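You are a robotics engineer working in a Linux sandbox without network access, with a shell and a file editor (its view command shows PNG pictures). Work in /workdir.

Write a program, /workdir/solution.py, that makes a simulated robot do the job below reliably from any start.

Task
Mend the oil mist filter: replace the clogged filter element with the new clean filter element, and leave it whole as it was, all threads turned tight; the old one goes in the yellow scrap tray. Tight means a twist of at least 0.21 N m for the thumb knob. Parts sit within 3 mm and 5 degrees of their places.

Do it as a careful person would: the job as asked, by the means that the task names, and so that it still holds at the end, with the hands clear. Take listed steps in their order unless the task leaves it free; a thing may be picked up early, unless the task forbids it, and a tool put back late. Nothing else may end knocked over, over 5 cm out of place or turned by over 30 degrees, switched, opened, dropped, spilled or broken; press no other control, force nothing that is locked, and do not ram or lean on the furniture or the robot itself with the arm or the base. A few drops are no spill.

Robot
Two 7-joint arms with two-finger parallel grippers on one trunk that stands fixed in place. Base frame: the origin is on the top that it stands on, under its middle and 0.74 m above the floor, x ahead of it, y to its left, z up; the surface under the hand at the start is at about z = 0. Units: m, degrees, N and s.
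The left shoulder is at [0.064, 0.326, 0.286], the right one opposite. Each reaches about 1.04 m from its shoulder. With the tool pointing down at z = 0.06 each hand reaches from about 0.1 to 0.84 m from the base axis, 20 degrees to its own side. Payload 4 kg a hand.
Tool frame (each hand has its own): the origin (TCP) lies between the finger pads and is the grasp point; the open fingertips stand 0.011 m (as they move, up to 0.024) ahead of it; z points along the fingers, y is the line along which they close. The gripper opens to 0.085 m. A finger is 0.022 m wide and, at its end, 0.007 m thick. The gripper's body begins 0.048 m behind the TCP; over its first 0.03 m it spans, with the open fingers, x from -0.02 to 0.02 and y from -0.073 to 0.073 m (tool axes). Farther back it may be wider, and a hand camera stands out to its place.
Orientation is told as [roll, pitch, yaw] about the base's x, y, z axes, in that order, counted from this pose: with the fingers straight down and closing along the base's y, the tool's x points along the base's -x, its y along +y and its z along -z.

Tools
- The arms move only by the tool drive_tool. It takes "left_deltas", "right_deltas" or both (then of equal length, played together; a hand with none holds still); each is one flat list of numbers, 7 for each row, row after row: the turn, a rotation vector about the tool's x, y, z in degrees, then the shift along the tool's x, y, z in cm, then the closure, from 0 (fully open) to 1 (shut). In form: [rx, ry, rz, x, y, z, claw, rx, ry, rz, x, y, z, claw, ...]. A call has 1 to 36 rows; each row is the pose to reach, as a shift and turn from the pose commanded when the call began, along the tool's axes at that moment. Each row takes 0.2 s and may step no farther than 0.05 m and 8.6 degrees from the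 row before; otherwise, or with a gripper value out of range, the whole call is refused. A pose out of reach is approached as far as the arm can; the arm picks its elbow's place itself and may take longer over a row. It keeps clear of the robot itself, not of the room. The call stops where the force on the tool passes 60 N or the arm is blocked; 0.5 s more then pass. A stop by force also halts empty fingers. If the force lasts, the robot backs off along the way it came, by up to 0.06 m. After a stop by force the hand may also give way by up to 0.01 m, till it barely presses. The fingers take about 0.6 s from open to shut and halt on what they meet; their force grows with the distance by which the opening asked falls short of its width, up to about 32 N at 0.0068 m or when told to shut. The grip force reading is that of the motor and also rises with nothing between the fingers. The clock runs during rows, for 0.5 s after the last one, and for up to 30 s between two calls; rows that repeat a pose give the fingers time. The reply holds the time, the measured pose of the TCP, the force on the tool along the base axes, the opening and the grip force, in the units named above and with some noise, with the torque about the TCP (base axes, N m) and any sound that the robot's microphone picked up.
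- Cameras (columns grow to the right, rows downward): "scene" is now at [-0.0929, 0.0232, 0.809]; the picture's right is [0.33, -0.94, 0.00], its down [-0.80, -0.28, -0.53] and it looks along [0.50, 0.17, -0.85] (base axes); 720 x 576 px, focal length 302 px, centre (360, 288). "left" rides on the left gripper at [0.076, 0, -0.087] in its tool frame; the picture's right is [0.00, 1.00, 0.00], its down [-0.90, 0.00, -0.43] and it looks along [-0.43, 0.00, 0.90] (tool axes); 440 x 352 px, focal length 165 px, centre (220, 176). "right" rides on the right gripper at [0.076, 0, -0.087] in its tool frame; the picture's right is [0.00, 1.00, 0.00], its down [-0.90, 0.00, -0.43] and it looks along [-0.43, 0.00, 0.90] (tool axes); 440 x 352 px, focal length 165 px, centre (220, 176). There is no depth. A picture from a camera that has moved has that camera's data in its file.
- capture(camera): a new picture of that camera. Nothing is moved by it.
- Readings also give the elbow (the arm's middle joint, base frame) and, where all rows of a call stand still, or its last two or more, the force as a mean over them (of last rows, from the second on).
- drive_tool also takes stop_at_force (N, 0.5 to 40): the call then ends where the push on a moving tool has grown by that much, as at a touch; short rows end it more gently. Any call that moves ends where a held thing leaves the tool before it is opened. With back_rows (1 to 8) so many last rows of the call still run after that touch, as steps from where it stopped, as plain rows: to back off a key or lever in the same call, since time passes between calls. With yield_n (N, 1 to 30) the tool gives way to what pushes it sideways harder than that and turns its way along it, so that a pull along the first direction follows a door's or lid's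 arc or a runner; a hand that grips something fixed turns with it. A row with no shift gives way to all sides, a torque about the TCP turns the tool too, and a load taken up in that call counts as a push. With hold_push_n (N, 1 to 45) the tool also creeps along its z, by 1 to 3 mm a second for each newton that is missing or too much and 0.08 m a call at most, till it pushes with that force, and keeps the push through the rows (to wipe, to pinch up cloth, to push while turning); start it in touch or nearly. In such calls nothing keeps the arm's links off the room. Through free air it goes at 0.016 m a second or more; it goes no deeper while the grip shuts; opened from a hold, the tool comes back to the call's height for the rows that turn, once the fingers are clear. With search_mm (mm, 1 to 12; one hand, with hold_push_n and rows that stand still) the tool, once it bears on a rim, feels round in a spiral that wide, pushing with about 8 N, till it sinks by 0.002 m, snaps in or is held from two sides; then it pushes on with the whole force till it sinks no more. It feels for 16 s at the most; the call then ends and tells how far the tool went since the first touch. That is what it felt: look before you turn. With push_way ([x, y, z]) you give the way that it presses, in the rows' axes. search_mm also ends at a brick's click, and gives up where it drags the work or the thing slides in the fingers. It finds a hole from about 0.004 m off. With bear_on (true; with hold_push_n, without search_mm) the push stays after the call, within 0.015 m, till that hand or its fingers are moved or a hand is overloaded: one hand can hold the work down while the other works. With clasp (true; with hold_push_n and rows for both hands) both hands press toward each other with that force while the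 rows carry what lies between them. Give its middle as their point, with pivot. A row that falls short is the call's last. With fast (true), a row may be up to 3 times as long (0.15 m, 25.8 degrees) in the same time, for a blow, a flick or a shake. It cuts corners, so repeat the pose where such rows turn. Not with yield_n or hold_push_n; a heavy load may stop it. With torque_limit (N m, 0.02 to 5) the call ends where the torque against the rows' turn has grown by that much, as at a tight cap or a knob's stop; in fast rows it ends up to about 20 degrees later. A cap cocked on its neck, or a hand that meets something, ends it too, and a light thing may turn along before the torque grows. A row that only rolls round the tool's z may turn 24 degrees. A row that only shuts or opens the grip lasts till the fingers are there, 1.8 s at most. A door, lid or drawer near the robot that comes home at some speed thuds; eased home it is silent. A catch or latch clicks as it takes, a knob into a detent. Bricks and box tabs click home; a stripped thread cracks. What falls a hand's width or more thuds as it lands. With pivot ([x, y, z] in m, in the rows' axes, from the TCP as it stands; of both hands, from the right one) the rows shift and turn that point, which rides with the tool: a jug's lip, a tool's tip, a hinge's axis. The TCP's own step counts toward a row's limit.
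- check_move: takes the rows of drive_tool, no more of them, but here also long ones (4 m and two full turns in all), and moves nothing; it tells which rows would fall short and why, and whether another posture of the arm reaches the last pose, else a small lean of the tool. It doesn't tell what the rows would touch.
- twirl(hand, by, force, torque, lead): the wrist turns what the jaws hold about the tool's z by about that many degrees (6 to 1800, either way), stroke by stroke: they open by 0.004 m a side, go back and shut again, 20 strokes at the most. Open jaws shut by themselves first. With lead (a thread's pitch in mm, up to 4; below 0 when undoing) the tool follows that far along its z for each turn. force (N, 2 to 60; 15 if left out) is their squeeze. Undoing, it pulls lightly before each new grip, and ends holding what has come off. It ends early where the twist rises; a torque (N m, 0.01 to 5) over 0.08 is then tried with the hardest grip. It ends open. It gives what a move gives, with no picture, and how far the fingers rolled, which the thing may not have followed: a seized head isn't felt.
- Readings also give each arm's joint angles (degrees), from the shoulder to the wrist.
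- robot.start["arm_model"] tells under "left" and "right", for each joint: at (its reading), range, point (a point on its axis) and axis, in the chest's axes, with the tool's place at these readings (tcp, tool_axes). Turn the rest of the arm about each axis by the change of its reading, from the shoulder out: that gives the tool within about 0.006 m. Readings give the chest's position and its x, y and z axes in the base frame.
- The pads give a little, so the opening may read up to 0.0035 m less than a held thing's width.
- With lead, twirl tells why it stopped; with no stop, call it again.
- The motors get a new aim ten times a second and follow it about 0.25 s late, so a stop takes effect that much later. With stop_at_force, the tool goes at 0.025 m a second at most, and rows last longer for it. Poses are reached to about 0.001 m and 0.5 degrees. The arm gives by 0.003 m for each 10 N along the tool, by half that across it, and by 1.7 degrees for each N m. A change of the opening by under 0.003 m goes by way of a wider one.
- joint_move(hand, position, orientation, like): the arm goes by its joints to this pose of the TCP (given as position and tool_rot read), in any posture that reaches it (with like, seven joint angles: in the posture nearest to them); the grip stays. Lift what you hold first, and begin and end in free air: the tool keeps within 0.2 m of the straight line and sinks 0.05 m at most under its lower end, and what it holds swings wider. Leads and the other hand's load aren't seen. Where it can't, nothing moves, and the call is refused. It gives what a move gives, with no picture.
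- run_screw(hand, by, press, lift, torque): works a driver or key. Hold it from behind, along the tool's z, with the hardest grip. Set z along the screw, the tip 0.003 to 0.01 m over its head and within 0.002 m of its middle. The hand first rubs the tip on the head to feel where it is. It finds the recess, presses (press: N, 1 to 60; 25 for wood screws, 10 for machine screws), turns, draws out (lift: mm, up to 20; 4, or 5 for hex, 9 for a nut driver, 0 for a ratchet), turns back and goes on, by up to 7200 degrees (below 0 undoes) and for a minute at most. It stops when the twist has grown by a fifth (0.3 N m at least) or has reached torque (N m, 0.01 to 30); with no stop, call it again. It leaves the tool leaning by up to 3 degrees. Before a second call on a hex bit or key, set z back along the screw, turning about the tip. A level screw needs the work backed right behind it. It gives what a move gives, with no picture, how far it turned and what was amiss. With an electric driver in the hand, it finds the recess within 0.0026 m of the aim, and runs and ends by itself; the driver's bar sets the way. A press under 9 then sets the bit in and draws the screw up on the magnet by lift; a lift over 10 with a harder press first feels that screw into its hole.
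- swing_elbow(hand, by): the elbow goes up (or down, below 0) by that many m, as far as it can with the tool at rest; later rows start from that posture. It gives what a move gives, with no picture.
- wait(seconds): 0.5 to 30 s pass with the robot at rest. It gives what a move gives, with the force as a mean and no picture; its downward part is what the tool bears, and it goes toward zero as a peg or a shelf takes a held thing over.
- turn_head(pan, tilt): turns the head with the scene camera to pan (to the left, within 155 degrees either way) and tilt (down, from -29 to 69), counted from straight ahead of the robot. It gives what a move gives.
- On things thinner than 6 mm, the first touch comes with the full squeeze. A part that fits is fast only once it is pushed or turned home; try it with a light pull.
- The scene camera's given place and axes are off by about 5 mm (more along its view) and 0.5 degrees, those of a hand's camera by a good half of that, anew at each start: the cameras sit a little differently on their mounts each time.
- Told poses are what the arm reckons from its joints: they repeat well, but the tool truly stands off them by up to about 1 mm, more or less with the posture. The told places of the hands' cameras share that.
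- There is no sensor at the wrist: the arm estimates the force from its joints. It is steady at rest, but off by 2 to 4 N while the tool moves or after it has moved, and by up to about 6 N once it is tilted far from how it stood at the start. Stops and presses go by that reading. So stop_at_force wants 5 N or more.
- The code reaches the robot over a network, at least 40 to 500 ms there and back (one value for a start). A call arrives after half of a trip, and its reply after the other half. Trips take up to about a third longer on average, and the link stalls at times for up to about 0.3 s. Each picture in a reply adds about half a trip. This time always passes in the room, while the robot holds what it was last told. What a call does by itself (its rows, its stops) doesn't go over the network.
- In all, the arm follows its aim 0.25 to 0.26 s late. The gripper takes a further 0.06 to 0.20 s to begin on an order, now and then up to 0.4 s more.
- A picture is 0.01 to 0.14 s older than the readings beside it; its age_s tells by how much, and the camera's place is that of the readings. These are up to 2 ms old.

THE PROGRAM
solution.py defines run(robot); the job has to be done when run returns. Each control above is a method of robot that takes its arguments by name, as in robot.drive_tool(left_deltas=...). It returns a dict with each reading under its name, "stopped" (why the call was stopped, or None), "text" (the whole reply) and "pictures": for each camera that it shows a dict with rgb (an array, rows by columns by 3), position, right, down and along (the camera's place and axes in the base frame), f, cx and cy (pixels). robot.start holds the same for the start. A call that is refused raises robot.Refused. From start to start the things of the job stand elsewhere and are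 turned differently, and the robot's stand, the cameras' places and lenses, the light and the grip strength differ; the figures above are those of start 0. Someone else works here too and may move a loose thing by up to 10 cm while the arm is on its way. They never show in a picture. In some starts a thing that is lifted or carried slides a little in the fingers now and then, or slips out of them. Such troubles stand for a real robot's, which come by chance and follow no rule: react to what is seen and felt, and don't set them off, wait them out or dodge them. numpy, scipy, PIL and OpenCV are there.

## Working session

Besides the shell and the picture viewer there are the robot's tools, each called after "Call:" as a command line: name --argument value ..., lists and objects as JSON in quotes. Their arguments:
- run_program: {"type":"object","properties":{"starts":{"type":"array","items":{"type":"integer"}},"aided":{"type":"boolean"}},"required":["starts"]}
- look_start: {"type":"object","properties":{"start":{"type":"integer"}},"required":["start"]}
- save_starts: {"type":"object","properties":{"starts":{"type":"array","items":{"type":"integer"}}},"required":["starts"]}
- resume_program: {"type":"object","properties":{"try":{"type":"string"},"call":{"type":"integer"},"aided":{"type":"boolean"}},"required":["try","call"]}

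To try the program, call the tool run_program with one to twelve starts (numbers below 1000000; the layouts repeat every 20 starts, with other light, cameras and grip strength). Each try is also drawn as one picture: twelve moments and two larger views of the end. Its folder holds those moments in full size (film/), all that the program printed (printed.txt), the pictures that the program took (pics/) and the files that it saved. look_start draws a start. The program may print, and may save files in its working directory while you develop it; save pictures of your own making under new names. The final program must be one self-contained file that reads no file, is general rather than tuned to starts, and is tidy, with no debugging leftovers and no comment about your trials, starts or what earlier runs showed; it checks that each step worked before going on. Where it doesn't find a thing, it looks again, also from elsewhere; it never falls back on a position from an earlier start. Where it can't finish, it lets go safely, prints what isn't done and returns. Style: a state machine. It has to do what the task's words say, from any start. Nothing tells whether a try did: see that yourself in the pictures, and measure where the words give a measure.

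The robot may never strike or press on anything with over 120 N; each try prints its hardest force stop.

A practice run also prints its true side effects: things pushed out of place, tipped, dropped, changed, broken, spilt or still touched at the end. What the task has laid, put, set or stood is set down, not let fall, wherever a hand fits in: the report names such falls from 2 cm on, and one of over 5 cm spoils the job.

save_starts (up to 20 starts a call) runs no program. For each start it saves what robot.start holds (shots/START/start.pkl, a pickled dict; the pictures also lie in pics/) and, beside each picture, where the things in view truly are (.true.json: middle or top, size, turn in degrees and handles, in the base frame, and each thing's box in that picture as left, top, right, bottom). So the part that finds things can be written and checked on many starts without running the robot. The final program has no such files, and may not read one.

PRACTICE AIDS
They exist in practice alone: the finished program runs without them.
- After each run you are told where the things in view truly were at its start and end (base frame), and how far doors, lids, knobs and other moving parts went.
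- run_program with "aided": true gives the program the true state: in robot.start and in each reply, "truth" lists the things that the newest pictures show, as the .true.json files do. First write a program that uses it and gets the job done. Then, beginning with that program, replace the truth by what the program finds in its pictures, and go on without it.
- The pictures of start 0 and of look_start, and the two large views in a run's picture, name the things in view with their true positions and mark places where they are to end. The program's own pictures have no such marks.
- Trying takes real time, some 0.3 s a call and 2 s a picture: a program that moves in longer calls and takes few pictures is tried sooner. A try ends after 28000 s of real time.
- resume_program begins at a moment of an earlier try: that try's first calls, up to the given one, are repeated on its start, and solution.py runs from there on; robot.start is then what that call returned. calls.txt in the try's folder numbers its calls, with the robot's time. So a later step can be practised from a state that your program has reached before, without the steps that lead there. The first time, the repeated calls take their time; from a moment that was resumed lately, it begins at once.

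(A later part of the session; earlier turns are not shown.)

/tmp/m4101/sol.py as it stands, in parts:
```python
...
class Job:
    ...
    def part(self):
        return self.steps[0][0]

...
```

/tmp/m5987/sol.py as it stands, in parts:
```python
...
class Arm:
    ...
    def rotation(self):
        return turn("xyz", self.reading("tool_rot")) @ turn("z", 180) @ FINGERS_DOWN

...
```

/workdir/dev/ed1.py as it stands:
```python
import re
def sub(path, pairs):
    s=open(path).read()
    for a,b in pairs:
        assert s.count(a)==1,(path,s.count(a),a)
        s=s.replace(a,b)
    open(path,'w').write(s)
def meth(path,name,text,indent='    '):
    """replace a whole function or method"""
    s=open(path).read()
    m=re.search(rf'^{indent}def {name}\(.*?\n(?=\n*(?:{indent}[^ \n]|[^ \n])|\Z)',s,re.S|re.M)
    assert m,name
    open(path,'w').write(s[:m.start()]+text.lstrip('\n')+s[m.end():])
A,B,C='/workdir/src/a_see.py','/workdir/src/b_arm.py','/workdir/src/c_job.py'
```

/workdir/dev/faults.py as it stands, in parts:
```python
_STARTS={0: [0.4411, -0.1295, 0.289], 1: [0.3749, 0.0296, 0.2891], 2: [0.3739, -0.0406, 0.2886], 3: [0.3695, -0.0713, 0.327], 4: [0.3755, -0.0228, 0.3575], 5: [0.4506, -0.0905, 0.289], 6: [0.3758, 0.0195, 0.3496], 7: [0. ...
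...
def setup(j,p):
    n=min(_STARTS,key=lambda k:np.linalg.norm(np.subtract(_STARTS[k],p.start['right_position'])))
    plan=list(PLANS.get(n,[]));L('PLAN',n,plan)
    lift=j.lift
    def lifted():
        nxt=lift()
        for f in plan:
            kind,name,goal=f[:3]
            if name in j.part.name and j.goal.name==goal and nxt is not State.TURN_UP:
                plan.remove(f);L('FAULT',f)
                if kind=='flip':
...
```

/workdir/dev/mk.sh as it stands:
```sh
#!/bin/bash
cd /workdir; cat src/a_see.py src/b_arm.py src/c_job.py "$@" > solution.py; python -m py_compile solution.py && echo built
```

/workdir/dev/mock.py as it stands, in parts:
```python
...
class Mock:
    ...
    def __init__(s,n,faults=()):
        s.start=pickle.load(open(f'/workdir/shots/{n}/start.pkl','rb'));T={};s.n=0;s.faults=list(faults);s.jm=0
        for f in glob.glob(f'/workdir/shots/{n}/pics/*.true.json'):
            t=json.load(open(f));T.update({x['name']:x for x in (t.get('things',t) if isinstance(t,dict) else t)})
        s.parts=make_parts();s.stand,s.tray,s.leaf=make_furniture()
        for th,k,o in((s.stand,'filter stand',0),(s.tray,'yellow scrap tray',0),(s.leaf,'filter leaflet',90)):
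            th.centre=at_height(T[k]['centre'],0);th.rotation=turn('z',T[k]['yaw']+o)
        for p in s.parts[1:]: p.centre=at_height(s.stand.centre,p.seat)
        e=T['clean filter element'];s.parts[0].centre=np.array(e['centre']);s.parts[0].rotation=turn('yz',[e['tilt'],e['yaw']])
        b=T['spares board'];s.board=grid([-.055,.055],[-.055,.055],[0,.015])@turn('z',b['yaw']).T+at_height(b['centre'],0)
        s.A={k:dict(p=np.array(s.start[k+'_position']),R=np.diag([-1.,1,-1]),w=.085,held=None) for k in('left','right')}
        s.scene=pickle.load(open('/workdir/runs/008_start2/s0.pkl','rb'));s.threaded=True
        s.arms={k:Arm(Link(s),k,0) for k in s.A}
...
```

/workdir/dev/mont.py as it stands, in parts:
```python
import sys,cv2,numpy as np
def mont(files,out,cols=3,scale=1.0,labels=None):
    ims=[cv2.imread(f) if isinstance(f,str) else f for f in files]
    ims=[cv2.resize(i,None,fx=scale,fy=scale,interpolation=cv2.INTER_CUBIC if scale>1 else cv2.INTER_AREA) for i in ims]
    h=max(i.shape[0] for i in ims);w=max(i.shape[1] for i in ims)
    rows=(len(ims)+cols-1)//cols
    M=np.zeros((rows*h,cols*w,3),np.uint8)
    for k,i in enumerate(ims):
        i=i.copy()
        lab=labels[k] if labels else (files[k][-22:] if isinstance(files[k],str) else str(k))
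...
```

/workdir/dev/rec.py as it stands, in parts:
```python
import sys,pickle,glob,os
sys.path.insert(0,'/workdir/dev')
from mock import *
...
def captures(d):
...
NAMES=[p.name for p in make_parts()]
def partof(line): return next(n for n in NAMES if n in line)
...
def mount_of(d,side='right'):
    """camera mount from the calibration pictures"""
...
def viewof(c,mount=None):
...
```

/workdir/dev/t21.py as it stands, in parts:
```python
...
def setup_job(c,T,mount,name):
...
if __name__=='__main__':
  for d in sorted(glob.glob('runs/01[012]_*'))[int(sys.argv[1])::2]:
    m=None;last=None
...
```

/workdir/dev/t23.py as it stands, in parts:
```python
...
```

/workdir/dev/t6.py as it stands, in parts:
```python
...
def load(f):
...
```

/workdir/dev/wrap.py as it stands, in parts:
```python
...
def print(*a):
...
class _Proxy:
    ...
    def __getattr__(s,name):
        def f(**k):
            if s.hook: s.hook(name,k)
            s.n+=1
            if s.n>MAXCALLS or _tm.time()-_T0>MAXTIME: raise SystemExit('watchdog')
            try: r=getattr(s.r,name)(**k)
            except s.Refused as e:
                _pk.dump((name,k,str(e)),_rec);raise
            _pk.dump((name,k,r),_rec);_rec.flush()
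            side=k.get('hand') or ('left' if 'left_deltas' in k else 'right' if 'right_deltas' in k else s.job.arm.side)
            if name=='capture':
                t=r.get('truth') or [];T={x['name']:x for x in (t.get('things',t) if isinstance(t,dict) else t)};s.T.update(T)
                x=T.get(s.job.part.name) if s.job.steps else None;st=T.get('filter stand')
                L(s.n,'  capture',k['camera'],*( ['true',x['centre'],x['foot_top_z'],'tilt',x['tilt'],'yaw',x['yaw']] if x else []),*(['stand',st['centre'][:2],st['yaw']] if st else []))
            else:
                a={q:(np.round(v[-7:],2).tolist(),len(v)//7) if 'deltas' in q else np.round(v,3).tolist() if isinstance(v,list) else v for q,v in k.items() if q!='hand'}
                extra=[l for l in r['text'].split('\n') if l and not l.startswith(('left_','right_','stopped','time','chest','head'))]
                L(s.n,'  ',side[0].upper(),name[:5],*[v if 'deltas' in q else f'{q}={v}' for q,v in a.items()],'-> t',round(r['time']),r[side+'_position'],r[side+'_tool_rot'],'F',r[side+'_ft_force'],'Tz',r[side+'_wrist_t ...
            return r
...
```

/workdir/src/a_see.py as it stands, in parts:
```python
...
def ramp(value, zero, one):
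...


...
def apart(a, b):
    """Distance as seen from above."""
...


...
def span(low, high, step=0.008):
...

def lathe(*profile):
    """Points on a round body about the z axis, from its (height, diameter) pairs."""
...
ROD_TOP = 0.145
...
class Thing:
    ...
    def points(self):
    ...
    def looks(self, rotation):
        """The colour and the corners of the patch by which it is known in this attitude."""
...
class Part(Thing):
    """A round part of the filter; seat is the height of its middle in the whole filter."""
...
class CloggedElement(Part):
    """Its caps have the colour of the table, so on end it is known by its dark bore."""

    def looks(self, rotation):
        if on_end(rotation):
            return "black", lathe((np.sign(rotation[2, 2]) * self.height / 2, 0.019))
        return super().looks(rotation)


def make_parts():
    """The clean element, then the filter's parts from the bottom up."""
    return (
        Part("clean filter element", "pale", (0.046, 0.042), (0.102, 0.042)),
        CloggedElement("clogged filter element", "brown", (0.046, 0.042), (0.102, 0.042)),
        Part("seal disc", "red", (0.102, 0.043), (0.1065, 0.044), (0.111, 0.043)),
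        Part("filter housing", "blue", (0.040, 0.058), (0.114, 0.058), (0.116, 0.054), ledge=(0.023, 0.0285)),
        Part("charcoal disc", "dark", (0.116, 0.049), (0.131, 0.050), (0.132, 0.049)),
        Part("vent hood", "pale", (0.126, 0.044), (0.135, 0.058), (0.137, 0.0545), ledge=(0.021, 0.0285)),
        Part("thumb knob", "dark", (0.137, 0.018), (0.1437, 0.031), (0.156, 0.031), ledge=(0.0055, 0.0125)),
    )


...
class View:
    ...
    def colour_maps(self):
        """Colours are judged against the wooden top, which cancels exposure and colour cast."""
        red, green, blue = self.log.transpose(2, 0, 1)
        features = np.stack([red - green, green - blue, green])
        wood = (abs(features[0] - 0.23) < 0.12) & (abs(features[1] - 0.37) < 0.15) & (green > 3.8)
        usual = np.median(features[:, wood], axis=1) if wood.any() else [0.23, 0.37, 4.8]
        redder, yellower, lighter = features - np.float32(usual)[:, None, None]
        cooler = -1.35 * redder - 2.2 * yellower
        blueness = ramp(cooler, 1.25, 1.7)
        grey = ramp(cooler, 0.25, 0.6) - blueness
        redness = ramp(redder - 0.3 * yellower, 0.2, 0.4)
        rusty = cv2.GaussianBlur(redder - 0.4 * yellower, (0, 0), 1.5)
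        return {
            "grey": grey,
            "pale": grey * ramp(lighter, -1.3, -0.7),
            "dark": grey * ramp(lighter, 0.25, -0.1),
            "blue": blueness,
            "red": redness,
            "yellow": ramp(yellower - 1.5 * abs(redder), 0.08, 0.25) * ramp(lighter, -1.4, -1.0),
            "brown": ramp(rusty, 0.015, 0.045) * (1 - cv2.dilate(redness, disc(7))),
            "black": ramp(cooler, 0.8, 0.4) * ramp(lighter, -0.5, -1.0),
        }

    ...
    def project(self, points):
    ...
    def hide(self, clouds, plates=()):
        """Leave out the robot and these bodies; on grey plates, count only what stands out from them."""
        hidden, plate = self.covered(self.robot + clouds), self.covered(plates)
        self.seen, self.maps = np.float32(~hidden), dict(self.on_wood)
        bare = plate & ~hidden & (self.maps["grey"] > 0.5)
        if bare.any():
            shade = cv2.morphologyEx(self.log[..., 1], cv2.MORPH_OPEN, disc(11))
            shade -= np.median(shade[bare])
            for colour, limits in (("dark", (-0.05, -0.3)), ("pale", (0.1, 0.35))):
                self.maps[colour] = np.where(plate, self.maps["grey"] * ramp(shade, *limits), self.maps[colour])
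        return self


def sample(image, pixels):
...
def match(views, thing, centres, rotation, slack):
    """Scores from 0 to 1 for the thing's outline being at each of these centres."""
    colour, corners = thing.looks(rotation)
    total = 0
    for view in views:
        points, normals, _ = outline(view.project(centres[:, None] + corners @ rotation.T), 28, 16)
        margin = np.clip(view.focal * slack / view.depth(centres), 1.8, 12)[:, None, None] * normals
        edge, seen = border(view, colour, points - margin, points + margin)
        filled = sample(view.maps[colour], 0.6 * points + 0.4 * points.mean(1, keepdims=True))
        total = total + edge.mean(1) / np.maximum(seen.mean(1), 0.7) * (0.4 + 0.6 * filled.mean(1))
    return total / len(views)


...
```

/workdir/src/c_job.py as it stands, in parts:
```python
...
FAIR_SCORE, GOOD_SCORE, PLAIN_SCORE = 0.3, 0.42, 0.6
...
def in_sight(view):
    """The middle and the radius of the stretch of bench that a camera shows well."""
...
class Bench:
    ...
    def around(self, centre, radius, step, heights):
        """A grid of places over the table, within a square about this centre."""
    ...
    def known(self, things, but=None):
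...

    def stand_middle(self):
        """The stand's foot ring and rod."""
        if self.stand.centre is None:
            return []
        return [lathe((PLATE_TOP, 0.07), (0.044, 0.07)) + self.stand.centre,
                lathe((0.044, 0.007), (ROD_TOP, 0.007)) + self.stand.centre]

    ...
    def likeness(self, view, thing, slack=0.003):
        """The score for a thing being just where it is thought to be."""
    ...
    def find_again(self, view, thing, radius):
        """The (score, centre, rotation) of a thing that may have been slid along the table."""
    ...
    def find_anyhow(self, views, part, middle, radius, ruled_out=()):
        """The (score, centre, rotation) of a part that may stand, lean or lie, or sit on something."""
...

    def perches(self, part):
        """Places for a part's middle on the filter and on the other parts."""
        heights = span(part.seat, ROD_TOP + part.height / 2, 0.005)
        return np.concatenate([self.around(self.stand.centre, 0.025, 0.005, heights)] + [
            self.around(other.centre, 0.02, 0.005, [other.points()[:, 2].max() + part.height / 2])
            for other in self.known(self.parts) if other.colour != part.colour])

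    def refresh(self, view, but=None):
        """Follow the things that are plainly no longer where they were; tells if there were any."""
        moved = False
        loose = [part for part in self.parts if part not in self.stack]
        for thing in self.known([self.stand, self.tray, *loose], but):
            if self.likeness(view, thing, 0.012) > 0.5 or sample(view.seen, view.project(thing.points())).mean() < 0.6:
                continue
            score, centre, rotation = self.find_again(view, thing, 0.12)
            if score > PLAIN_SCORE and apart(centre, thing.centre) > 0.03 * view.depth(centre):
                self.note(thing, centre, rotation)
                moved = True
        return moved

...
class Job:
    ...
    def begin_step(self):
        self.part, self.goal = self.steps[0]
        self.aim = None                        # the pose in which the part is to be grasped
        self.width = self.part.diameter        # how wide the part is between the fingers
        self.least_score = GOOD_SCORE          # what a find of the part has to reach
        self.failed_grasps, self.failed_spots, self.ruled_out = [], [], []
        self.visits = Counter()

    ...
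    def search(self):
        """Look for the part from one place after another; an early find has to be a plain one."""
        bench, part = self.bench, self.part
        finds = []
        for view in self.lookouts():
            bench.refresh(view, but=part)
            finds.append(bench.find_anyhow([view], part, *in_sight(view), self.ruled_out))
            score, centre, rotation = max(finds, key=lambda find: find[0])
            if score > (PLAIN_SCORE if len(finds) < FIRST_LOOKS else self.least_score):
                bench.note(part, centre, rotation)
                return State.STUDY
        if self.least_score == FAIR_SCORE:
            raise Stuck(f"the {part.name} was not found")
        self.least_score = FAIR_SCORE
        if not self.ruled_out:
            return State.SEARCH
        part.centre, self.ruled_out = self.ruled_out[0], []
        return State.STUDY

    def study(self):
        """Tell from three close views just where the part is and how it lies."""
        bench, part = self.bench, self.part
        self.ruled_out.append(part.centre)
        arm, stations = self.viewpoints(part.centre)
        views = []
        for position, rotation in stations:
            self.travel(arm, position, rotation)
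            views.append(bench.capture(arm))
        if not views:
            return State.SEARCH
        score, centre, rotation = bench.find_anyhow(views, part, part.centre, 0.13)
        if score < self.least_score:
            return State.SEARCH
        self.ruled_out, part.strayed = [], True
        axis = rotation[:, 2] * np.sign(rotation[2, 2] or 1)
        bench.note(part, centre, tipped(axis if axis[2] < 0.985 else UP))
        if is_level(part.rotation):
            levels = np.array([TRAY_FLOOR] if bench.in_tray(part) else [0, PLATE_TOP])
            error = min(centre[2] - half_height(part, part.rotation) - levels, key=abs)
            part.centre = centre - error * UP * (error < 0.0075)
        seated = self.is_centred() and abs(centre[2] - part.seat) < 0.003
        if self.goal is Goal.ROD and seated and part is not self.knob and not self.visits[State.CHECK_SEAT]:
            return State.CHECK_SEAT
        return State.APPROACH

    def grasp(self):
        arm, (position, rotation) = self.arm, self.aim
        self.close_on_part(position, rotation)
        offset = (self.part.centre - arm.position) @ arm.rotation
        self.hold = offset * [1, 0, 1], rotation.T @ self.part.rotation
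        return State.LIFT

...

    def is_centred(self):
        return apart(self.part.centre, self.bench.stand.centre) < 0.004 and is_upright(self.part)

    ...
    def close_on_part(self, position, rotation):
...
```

View /workdir/v/a.png

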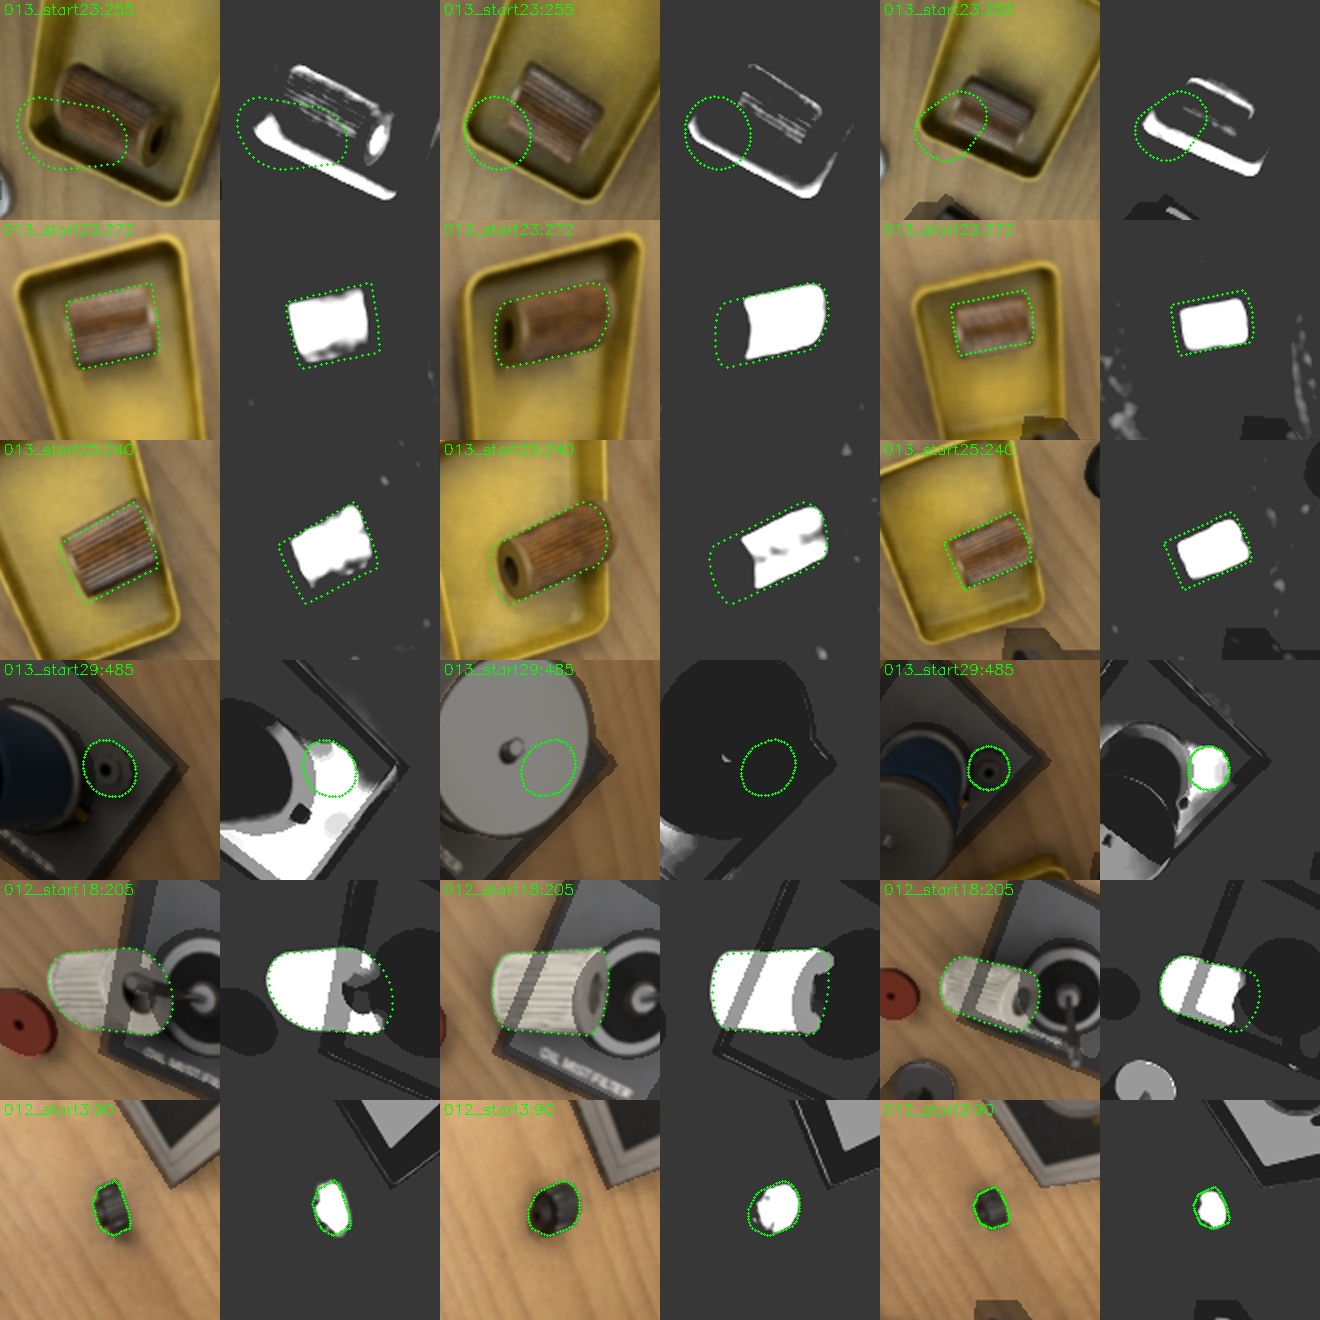

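```bash
cd /workdir; cat > /tmp/e.py <<'E'
import sys;sys.path.insert(0,'/workdir/dev')
from ed1 import *
sub(A,[('''        return super().looks(rotation)
''','''        pleats = lathe((-0.023, 0.038), (0.023, 0.038))
        return self.colour, pleats[(pleats @ rotation[2] > -0.008) & (abs(pleats[:, 2]) > 0.02)]
'''),
('''so on end it is known by its dark bore."""''','''so it is known by its dark bore or by its pleats."""'''),
("    total = 0\n    for view in views:\n        points, normals, _","    total = in_view = 0\n    for view in views:\n        points, normals, _"),
('''        total = total + edge.mean(1) / np.maximum(seen.mean(1), 0.7) * (0.4 + 0.6 * filled.mean(1))
    return total / len(views)
''','''        total, in_view = total + edge.mean(1) * (0.4 + 0.6 * filled.mean(1)), in_view + seen.mean(1)
    return total / np.maximum(in_view, 0.3 + 0.4 * len(views))
''')])
E
python /tmp/e.py; export OMP_NUM_THREADS=1; python -W ignore dev/t23.py 013_start23:255 013_start23:272 013_start25:240 013_start29:485; sed -i "s#runs/01\[012\]_\*#runs/01[0123]_*#" dev/t21.py; (python -W ignore dev/t21.py 0 > /tmp/o0 2>&1 &  python -W ignore dev/t21.py 1 > /tmp/o1 2>&1; wait); cat /tmp/o0 /tmp/o1 | sort -k5,6 | awk -F'|' '{split($2,a," ");split($3,b," "); if (a[1]<0.7 || b[2]>0.25 || a[3]>6) print}' | cut -c1-150
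```

```text
013_start23:255 clogged filter element 0.59 [-1.7  4.4 -0.4] [ 1.  -0.2  0. ] 90 [0.67, 0.64, 0.47] [5, 5, 3]
013_start23:272 clogged filter element 0.63 [1.2 3.2 2.1] [ 1.  -0.2  0. ] 90 [0.5, 0.65, 0.71] [3, 4, 2]
013_start25:240 clogged filter element 0.63 [-0.4 -0.7  1.6] [-0.9  0.3  0. ] 90 [0.53, 0.53, 0.81] [1, 1, 1]
013_start29:485 thumb knob 0.53 [-0.4  1.2 -6.5] [0. 0. 1.] 180 [0.49, 0.15, 0.62] [1, 73, 1]
013_start20 147 r 3 charcoal  tilt 0 z 0.008 far 0.17 | 0.20 err 218 | false 0.20 z 0.032 dstand 0.04
013_start24 162 r 3 charcoal  tilt 180 z 0.008 far 0.14 | 0.60 err 4 | false 0.17 z 0.025 dstand 0.17
013_start29 337 r 3 charcoal  tilt 180 z 0.008 far 0.14 | 0.68 err 5 | false 0.12 z 0.025 dstand 0.03
010_start1 70 r 3 clean fil tilt 90 z 0.021 far 0.06 | 0.82 err 0 | false 0.42 z 0.144 dstand 0.01
012_start14 27 l 3 clean fil tilt 0 z 0.043 far 0.22 | 0.10 err 201 | false 0.10 z 0.028 dstand 0.22
011_start15 296 r 3 clogged f tilt 0 z 0.074 far 0.31 | 0.87 err 329 | false 0.00 z 0.000 dstand 0.34
012_start15 226 r 3 clogged f tilt 0 z 0.074 far 0.11 | 0.99 err 121 | false 0.00 z 0.000 dstand 0.34
013_start23 259 l 3 clogged f tilt 90 z 0.025 far 0.06 | 0.59 err 5 | false 0.06 z 0.021 dstand 0.25
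013_start25 240 r 3 clogged f tilt 90 z 0.024 far 0.07 | 0.63 err 2 | false 0.42 z 0.072 dstand 0.01
010_start9 294 r 3 filter ho tilt 0 z 0.038 far 0.05 | 0.64 err 1 | false 0.11 z 0.028 dstand 0.15
011_start12 447 r 3 filter ho tilt 90 z 0.029 far 0.11 | 0.65 err 3 | false 0.02 z 0.043 dstand 0.11
012_start0 168 r 3 filter ho tilt 90 z 0.029 far 0.42 | 0.00 err 584 | false 0.00 z 0.029 dstand 0.07
012_start1 165 r 3 filter ho tilt 0 z 0.078 far 0.00 | 0.65 err 1 | false 0.00 z 0.000 dstand 0.28
012_start12 162 r 3 filter ho tilt 0 z 0.038 far 0.00 | 0.69 err 1 | false 0.03 z 0.037 dstand 0.31
013_start20 181 r 3 filter ho tilt 90 z 0.029 far 0.14 | 0.29 err 4 | false 0.01 z 0.037 dstand 0.10
013_start29 242 r 3 filter ho tilt 90 z 0.029 far 0.16 | 0.31 err 2 | false 0.01 z 0.029 dstand 0.19
012_start9 262 r 3 seal disc tilt 0 z 0.005 far 0.26 | 0.00 err 442 | false 0.00 z 0.022 dstand 0.20
013_start24 257 r 3 seal disc tilt 0 z 0.107 far 0.06 | 1.00 err 176 | false 0.00 z 0.000 dstand 0.33
012_start3 90 r 3 thumb kno tilt 90 z 0.015 far 0.10 | 0.62 err 3 | false 0.31 z 0.015 dstand 0.04
012_start5 90 r 3 thumb kno tilt 0 z 0.146 far 0.00 | 0.69 err 1 | false 0.00 z 0.000 dstand 0.23
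013_start29 462 r 3 thumb kno tilt 0 z 0.010 far 0.01 | 0.89 err 2 | false 0.28 z 0.033 dstand 0.04
013_start29 485 r 3 thumb kno tilt 180 z 0.028 far 0.01 | 0.53 err 7 | false 0.00 z 0.000 dstand 0.21
010_start0 115 r 3 vent hood tilt 0 z 0.131 far 0.02 | 0.54 err 2 | false 0.00 z 0.000 dstand 0.27
010_start0 138 r 3 vent hood tilt 0 z 0.006 far 0.00 | 0.75 err 2 | false 0.42 z 0.107 dstand 0.01
010_start2 135 r 3 vent hood tilt 0 z 0.131 far 0.00 | 0.64 err 1 | false 0.00 z 0.000 dstand 0.23
012_start3 150 r 3 vent hood tilt 180 z 0.006 far 0.15 | 0.41 err 20 | false 0.29 z 0.133 dstand 0.00
013_start20 124 r 3 vent hood tilt 180 z 0.006 far 0.12 | 0.77 err 3 | false 0.30 z 0.133 dstand 0.00
013_start24 124 r 3 vent hood tilt 0 z 0.006 far 0.09 | 0.69 err 1 | false 0.34 z 0.132 dstand 0.00
013_start29 392 r 3 vent hood tilt 180 z 0.006 far 0.09 | 0.84 err 2 | false 0.49 z 0.120 dstand 0.00
```

```bash
cd /workdir; cat > dev/t24.py <<'E'
from rec import *
from collections import defaultdict
D=defaultdict(list)
for d in sorted(glob.glob('runs/01[13]_*')):
    for c in captures(d):
        if c[1]=='scene' or not any(n in c[2] for n in NAMES): continue
        name=partof(c[2])
        if name not in c[4] or name[:4] not in('vent','char','thum','clea'): continue
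        t=c[4][name]
        if t['tilt'] not in(0,180): continue
        v=viewof(c);p=next(p for p in make_parts() if p.name==name)
        P=lathe((p.height/2,p.diameter*.7))+t['centre'];px=v.project(P);ok=sample(v.seen,px)>.9
        if ok.sum()<8: continue
        r,g,b=v.log.transpose(2,0,1);wood=(abs(r-g-.23)<.12)&(abs(g-b-.37)<.15)&(g>3.8)
        D[name[:5],c[2].split()[1],t['centre'][2]>.07].append(np.median(sample(g,px)[ok])-np.median(g[wood]))
for k in sorted(D):
    if len(D[k])>3: print(k,len(D[k]),np.round(np.percentile(D[k],[0,5,50,95,100]),2).tolist())
E
export OMP_NUM_THREADS=1; python -W ignore dev/t24.py
```

```text
('charc', 'APPROACH', False) 36 [-0.73, -0.72, -0.56, -0.42, -0.38]
('charc', 'APPROACH', True) 21 [-0.6, -0.57, -0.5, -0.38, -0.38]
('charc', 'CHECK_SEAT', True) 16 [-0.59, -0.58, -0.52, -0.4, -0.4]
('charc', 'MOUNT', True) 9 [-0.86, -0.85, -0.74, -0.62, -0.59]
('charc', 'SET_DOWN', False) 19 [-0.72, -0.71, -0.61, -0.51, -0.46]
('charc', 'SET_DOWN', True) 10 [-1.16, -1.1, -0.9, -0.62, -0.62]
('charc', 'STUDY', False) 14 [-0.57, -0.56, -0.41, -0.32, -0.28]
('clean', 'APPROACH', False) 77 [0.03, 0.14, 0.52, 0.69, 0.78]
('clean', 'CALIBRATE', False) 32 [0.02, 0.35, 0.59, 0.7, 0.72]
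('clean', 'CHECK_SEAT', True) 16 [0.53, 0.54, 0.64, 0.71, 0.77]
('clean', 'MOUNT', True) 10 [0.1, 0.15, 0.3, 0.44, 0.45]
('clean', 'SET_DOWN', False) 17 [0.26, 0.28, 0.54, 0.67, 0.69]
('clean', 'SET_DOWN', True) 13 [0.08, 0.1, 0.3, 0.51, 0.54]
('clean', 'STUDY', False) 78 [0.47, 0.5, 0.55, 0.68, 0.73]
('thumb', 'APPROACH', False) 42 [-1.22, -1.06, -0.69, -0.38, -0.32]
('thumb', 'APPROACH', True) 24 [-0.88, -0.84, -0.75, -0.44, -0.29]
('thumb', 'CHECK_SEAT', True) 16 [-0.93, -0.87, -0.74, -0.38, -0.28]
('thumb', 'MOUNT', True) 5 [-1.2, -1.17, -0.97, -0.62, -0.54]
('thumb', 'SEARCH', False) 18 [-1.02, -0.95, -0.74, -0.56, -0.5]
('thumb', 'SET_DOWN', False) 23 [-1.14, -0.99, -0.69, -0.43, -0.12]
('thumb', 'SET_DOWN', True) 19 [-1.31, -1.29, -1.08, -0.49, -0.36]
('thumb', 'STUDY', False) 14 [-0.84, -0.83, -0.55, 0.22, 0.98]
('vent ', 'APPROACH', False) 43 [-0.2, -0.04, 0.37, 0.71, 0.73]
('vent ', 'APPROACH', True) 21 [0.14, 0.21, 0.35, 0.65, 0.71]
('vent ', 'CHECK_SEAT', True) 16 [0.14, 0.2, 0.4, 0.67, 0.72]
('vent ', 'MOUNT', True) 12 [-0.22, -0.19, -0.04, 0.35, 0.44]
('vent ', 'SET_DOWN', False) 22 [-0.01, -0.01, 0.16, 0.55, 0.87]
('vent ', 'SET_DOWN', True) 10 [-0.22, -0.2, -0.11, 0.21, 0.28]
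('vent ', 'STUDY', False) 11 [-0.06, -0.01, 0.24, 0.76, 0.81]
```

```bash
cd /workdir; cat > /tmp/e.py <<'E'
import sys;sys.path.insert(0,'/workdir/dev')
from ed1 import *
sub(A,[('''            "dark": grey''','''            "light": grey * ramp(lighter, -0.55, -0.25),
            "dark": grey'''),
('''(("dark", (-0.05, -0.3)), ("pale", (0.1, 0.35))):''','''{"dark": (-0.05, -0.3), "pale": (0.1, 0.35), "light": (0.1, 0.35)}.items():''')])
E
python /tmp/e.py; cat > dev/t25.py <<'E'
from t21 import *
from collections import defaultdict
D=defaultdict(list)
for d in sorted(glob.glob('runs/01[13]_*'))[int(sys.argv[1])::2]:
    m=mount_of(d);T={}
    for c in captures(d):
        T.update(c[4])
        if c[1]!='right' or 'vent hood' not in c[2] or 'vent hood' not in c[4]: continue
        t=c[4]['vent hood']
        if t['tilt'] not in(0,180): continue
        j,p=setup_job(c,T,m,'vent hood');v=viewof((*c[:4],T),m);o=[]
        for col in('pale','light'):
            p.colour=col;s,ce,_=j.bench.find_again(v,p,.02);o+=[s,j.bench.likeness(v,p),1000*apart(ce,p.centre)]
        D[c[2].split()[1],t['centre'][2]>.07,t['tilt']].append(o)
pickle.dump(D,open(f'/tmp/d{sys.argv[1]}.pkl','wb'))
E
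export OMP_NUM_THREADS=1; (python -W ignore dev/t25.py 0 & python -W ignore dev/t25.py 1; wait); python - <<'E'
import pickle,numpy as np
a,b=(pickle.load(open(f'/tmp/d{k}.pkl','rb')) for k in (0,1))
for k in sorted({*a,*b}):
    x=np.array(a[k]+b[k]);print(k,len(x),'min',x.min(0).round(2)[[0,1,3,4]],'med',np.median(x,0).round(2),'maxerr',x.max(0).round(1)[[2,5]])
E
```

```text
('APPROACH', False, 0) 38 min [0.82 0.85 0.82 0.81] med [0.93 0.97 1.44 0.93 0.96 1.48] maxerr [3.1 3.1]
('APPROACH', False, 180) 5 min [0.74 0.72 0.74 0.65] med [0.86 0.87 0.49 0.8  0.85 0.49] maxerr [0.8 0.8]
('APPROACH', True, 0) 21 min [0.68 0.78 0.68 0.79] med [0.79 0.86 1.13 0.8  0.87 0.99] maxerr [1.8 2.1]
('CHECK_SEAT', True, 0) 16 min [0.69 0.81 0.73 0.83] med [0.77 0.86 0.97 0.8  0.87 0.99] maxerr [2.2 2.3]
('MOUNT', True, 0) 12 min [0.74 0.73 0.74 0.7 ] med [0.79 0.78 1.07 0.77 0.79 1.08] maxerr [2.5 2.5]
('SET_DOWN', False, 0) 18 min [0.85 0.91 0.87 0.91] med [0.96 1.   1.06 0.96 1.   1.05] maxerr [2.  2.1]
('SET_DOWN', True, 0) 9 min [0.77 0.74 0.64 0.35] med [0.81 0.87 1.55 0.73 0.81 1.55] maxerr [2.2 2.2]
('STUDY', False, 0) 6 min [0.28 0.4  0.28 0.41] med [0.85 0.89 1.61 0.87 0.91 1.62] maxerr [2.6 2.7]
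('STUDY', False, 180) 6 min [0.11 0.14 0.11 0.14] med [0.76 0.79 1.04 0.78 0.79 1.03] maxerr [2.1 2.1]
```

```bash
cd /workdir; cat > /tmp/e.py <<'E'
import sys;sys.path.insert(0,'/workdir/dev')
from ed1 import *
sub(A,[('Part("vent hood", "pale"','Part("vent hood", "light"')])
meth(C,'perches','''
    def perches(self, part):
        """Places for a part's middle on the filter and on the loose parts."""
        lowest = max([part.seat] + [other.seat + part.height / 2 for other in self.stack
                                    if self.parts.index(other) > self.parts.index(part)])
        heights = span(lowest, max(lowest, ROD_TOP + part.height / 2), 0.005)
        return np.concatenate([self.around(self.stand.centre, 0.025, 0.005, heights)] + [
            self.around(other.centre, 0.02, 0.005, [other.points()[:, 2].max() + part.height / 2])
            for other in self.loose_parts() if other.colour != part.colour])
''')
sub(C,[('''    def stand_middle(self):''','''    def loose_parts(self):
        return [part for part in self.known(self.parts) if part not in self.stack]

    def stand_middle(self):'''),
('''        loose = [part for part in self.parts if part not in self.stack]
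        for thing in self.known([self.stand, self.tray, *loose], but):''','''        for thing in self.known([self.stand, self.tray, *self.loose_parts()], but):'''),
("*in_sight(view), self.ruled_out))","*in_sight(view), self.ruled_out + self.phantoms()))"),
("bench.find_anyhow(views, part, part.centre, 0.13)","bench.find_anyhow(views, part, part.centre, 0.13, self.phantoms())"),
('''        self.least_score = FAIR_SCORE
''','''        self.least_score, self.misses = FAIR_SCORE, []
'''),
('''        self.failed_grasps, self.failed_spots, self.ruled_out = [], [], []
''','''        self.ruled_out, self.misses = [], []   # where it was not seen, and where it was not felt
        self.failed_grasps, self.failed_spots = [], []
'''),
('''        self.close_on_part(position, rotation)
''','''        self.misses.append(self.part.centre)
        self.close_on_part(position, rotation)
        self.misses = []
'''),
('''    def is_centred(self):''','''    def phantoms(self):
        """Places where the fingers have missed the part more than once."""
        return [place for place in self.misses if sum(apart(place, other) < 0.02 for other in self.misses) > 1]

    def is_centred(self):''')])
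# plan choice by where the stand is
sub('/workdir/dev/faults.py',[("    n=min(_STARTS,key=lambda k:np.linalg.norm(np.subtract(_STARTS[k],p.start['right_position'])))\n","    t=p.start['truth'];t={x['name']:x for x in (t.get('things',t) if isinstance(t,dict) else t)}\n    n=min(_ST,key=lambda k:sum(np.linalg.norm(np.subtract(v,t[q]['centre'][:2])) for q,v in _ST[k].items() if q in t))\n")])
import json,glob
S={}
for n in range(20):
    T={}
    for f in glob.glob(f'/workdir/shots/{n}/pics/*.true.json'):
        t=json.load(open(f));T.update({x['name']:x for x in (t.get('things',t) if isinstance(t,dict) else t)})
    S[n]={k:T[k]['centre'][:2] for k in('filter stand','yellow scrap tray','spares board')}
s=open('/workdir/dev/faults.py').read();import re
open('/workdir/dev/faults.py','w').write(re.sub(r'_STARTS=.*',f'_ST={S}',s))
E
python /tmp/e.py; cat > /tmp/plan.py <<'E'
def _d(n,g,off,z=.19,t=40,w='stand'): return ('drop',n,g,w,off,z,t)
PLANS={
 9:[_d('knob','ROD',(0,-.04),t=10),_d('knob','TABLE',(0,.048),t=0),_d('charcoal','TABLE',(0,-.055),t=0),_d('hood','TABLE',(-.06,0),t=0)],
 18:[_d('knob','ROD',(0,-.01),t=0),_d('hood','ROD',(0,.01),t=0),_d('charcoal','ROD',(0,-.01),t=0),_d('housing','ROD',(0,-.01),.21,0),_d('seal','ROD',(0,.01),t=0),_d('clean','ROD',(0,.012),.2,0)],
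 5:[_d('knob','TABLE',(0,-.02),t=0),_d('hood','TABLE',(0,.02),t=0),_d('charcoal','TABLE',(0,-.02),t=0),_d('housing','TABLE',(0,-.025),.21,0),_d('seal','TABLE',(0,.02),t=0),_d('clogged','TRAY',(0,-.025),.2,0)],
 0:[_d('housing','TABLE',(0,.05),.21,0,'tray'),_d('clogged','TRAY',(0,.045),.2,20,'tray')],
}
E
export OMP_NUM_THREADS=1; timeout 500 python -W ignore dev/mock.py 3 14 | cut -c1-200; dev/mk.sh dev/wrap.py dev/faults.py /tmp/plan.py
```

```text
3 () FAIL 5 calls 2 jm 0 s survey
14 () FAIL 5 calls 2 jm 0 s survey
built
Traceback (most recent call last):
  File "/workdir/dev/mock.py", line 102, in go
    try: j.run()
         ~~~~~^^
  File "/tmp/m6074/sol.py", line 903, in run
    state = getattr(self, name)()
  File "/workdir/dev/mock.py", line 100, in w
    def w(f=getattr(j,st.name.lower()),st=st): tr.append(st.name.lower());return f()
                                                                                 ~^^
  File "/tmp/m6074/sol.py", line 920, in survey
    for count, view in enumerate(self.lookouts(), 1):
                       ~~~~~~~~~^^^^^^^^^^^^^^^^^^^^
  File "/tmp/m6074/sol.py", line 1486, in lookouts
    yield self.bench.capture()
          ~~~~~~~~~~~~~~~~~~^^
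  File "/tmp/m6074/sol.py", line 676, in capture
    picture = self.link.call("capture", camera=camera)["pictures"][camera]
              ~~~~~~~~~~~~~~^^^^^^^^^^^^^^^^^^^^^^^^^^
  File "/tmp/m6074/sol.py", line 436, in call
    reply = getattr(self.robot, control)(**arguments)
  File "/workdir/dev/mock.py", line 92, in capture
    paint(p.points(),COL[p.colour])
                     ~~~^^^^^^^^^^
KeyError: 'light'
Traceback (most recent call last):
  File "/workdir/dev/mock.py", line 102, in go
    try: j.run()
         ~~~~~^^
  File "/tmp/m6074/sol.py", line 903, in run
    state = getattr(self, name)()
  File "/workdir/dev/mock.py", line 100, in w
    def w(f=getattr(j,st.name.lower()),st=st): tr.append(st.name.lower());return f()
                                                                                 ~^^
  File "/tmp/m6074/sol.py", line 920, in survey
    for count, view in enumerate(self.lookouts(), 1):
                       ~~~~~~~~~^^^^^^^^^^^^^^^^^^^^
  File "/tmp/m6074/sol.py", line 1486, in lookouts
    yield self.bench.capture()
          ~~~~~~~~~~~~~~~~~~^^
  File "/tmp/m6074/sol.py", line 676, in capture
    picture = self.link.call("capture", camera=camera)["pictures"][camera]
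              ~~~~~~~~~~~~~~^^^^^^^^^^^^^^^^^^^^^^^^^^
  File "/tmp/m6074/sol.py", line 436, in call
    reply = getattr(self.robot, control)(**arguments)
  File "/workdir/dev/mock.py", line 92, in capture
    paint(p.points(),COL[p.colour])
                     ~~~^^^^^^^^^^
KeyError: 'light'
```

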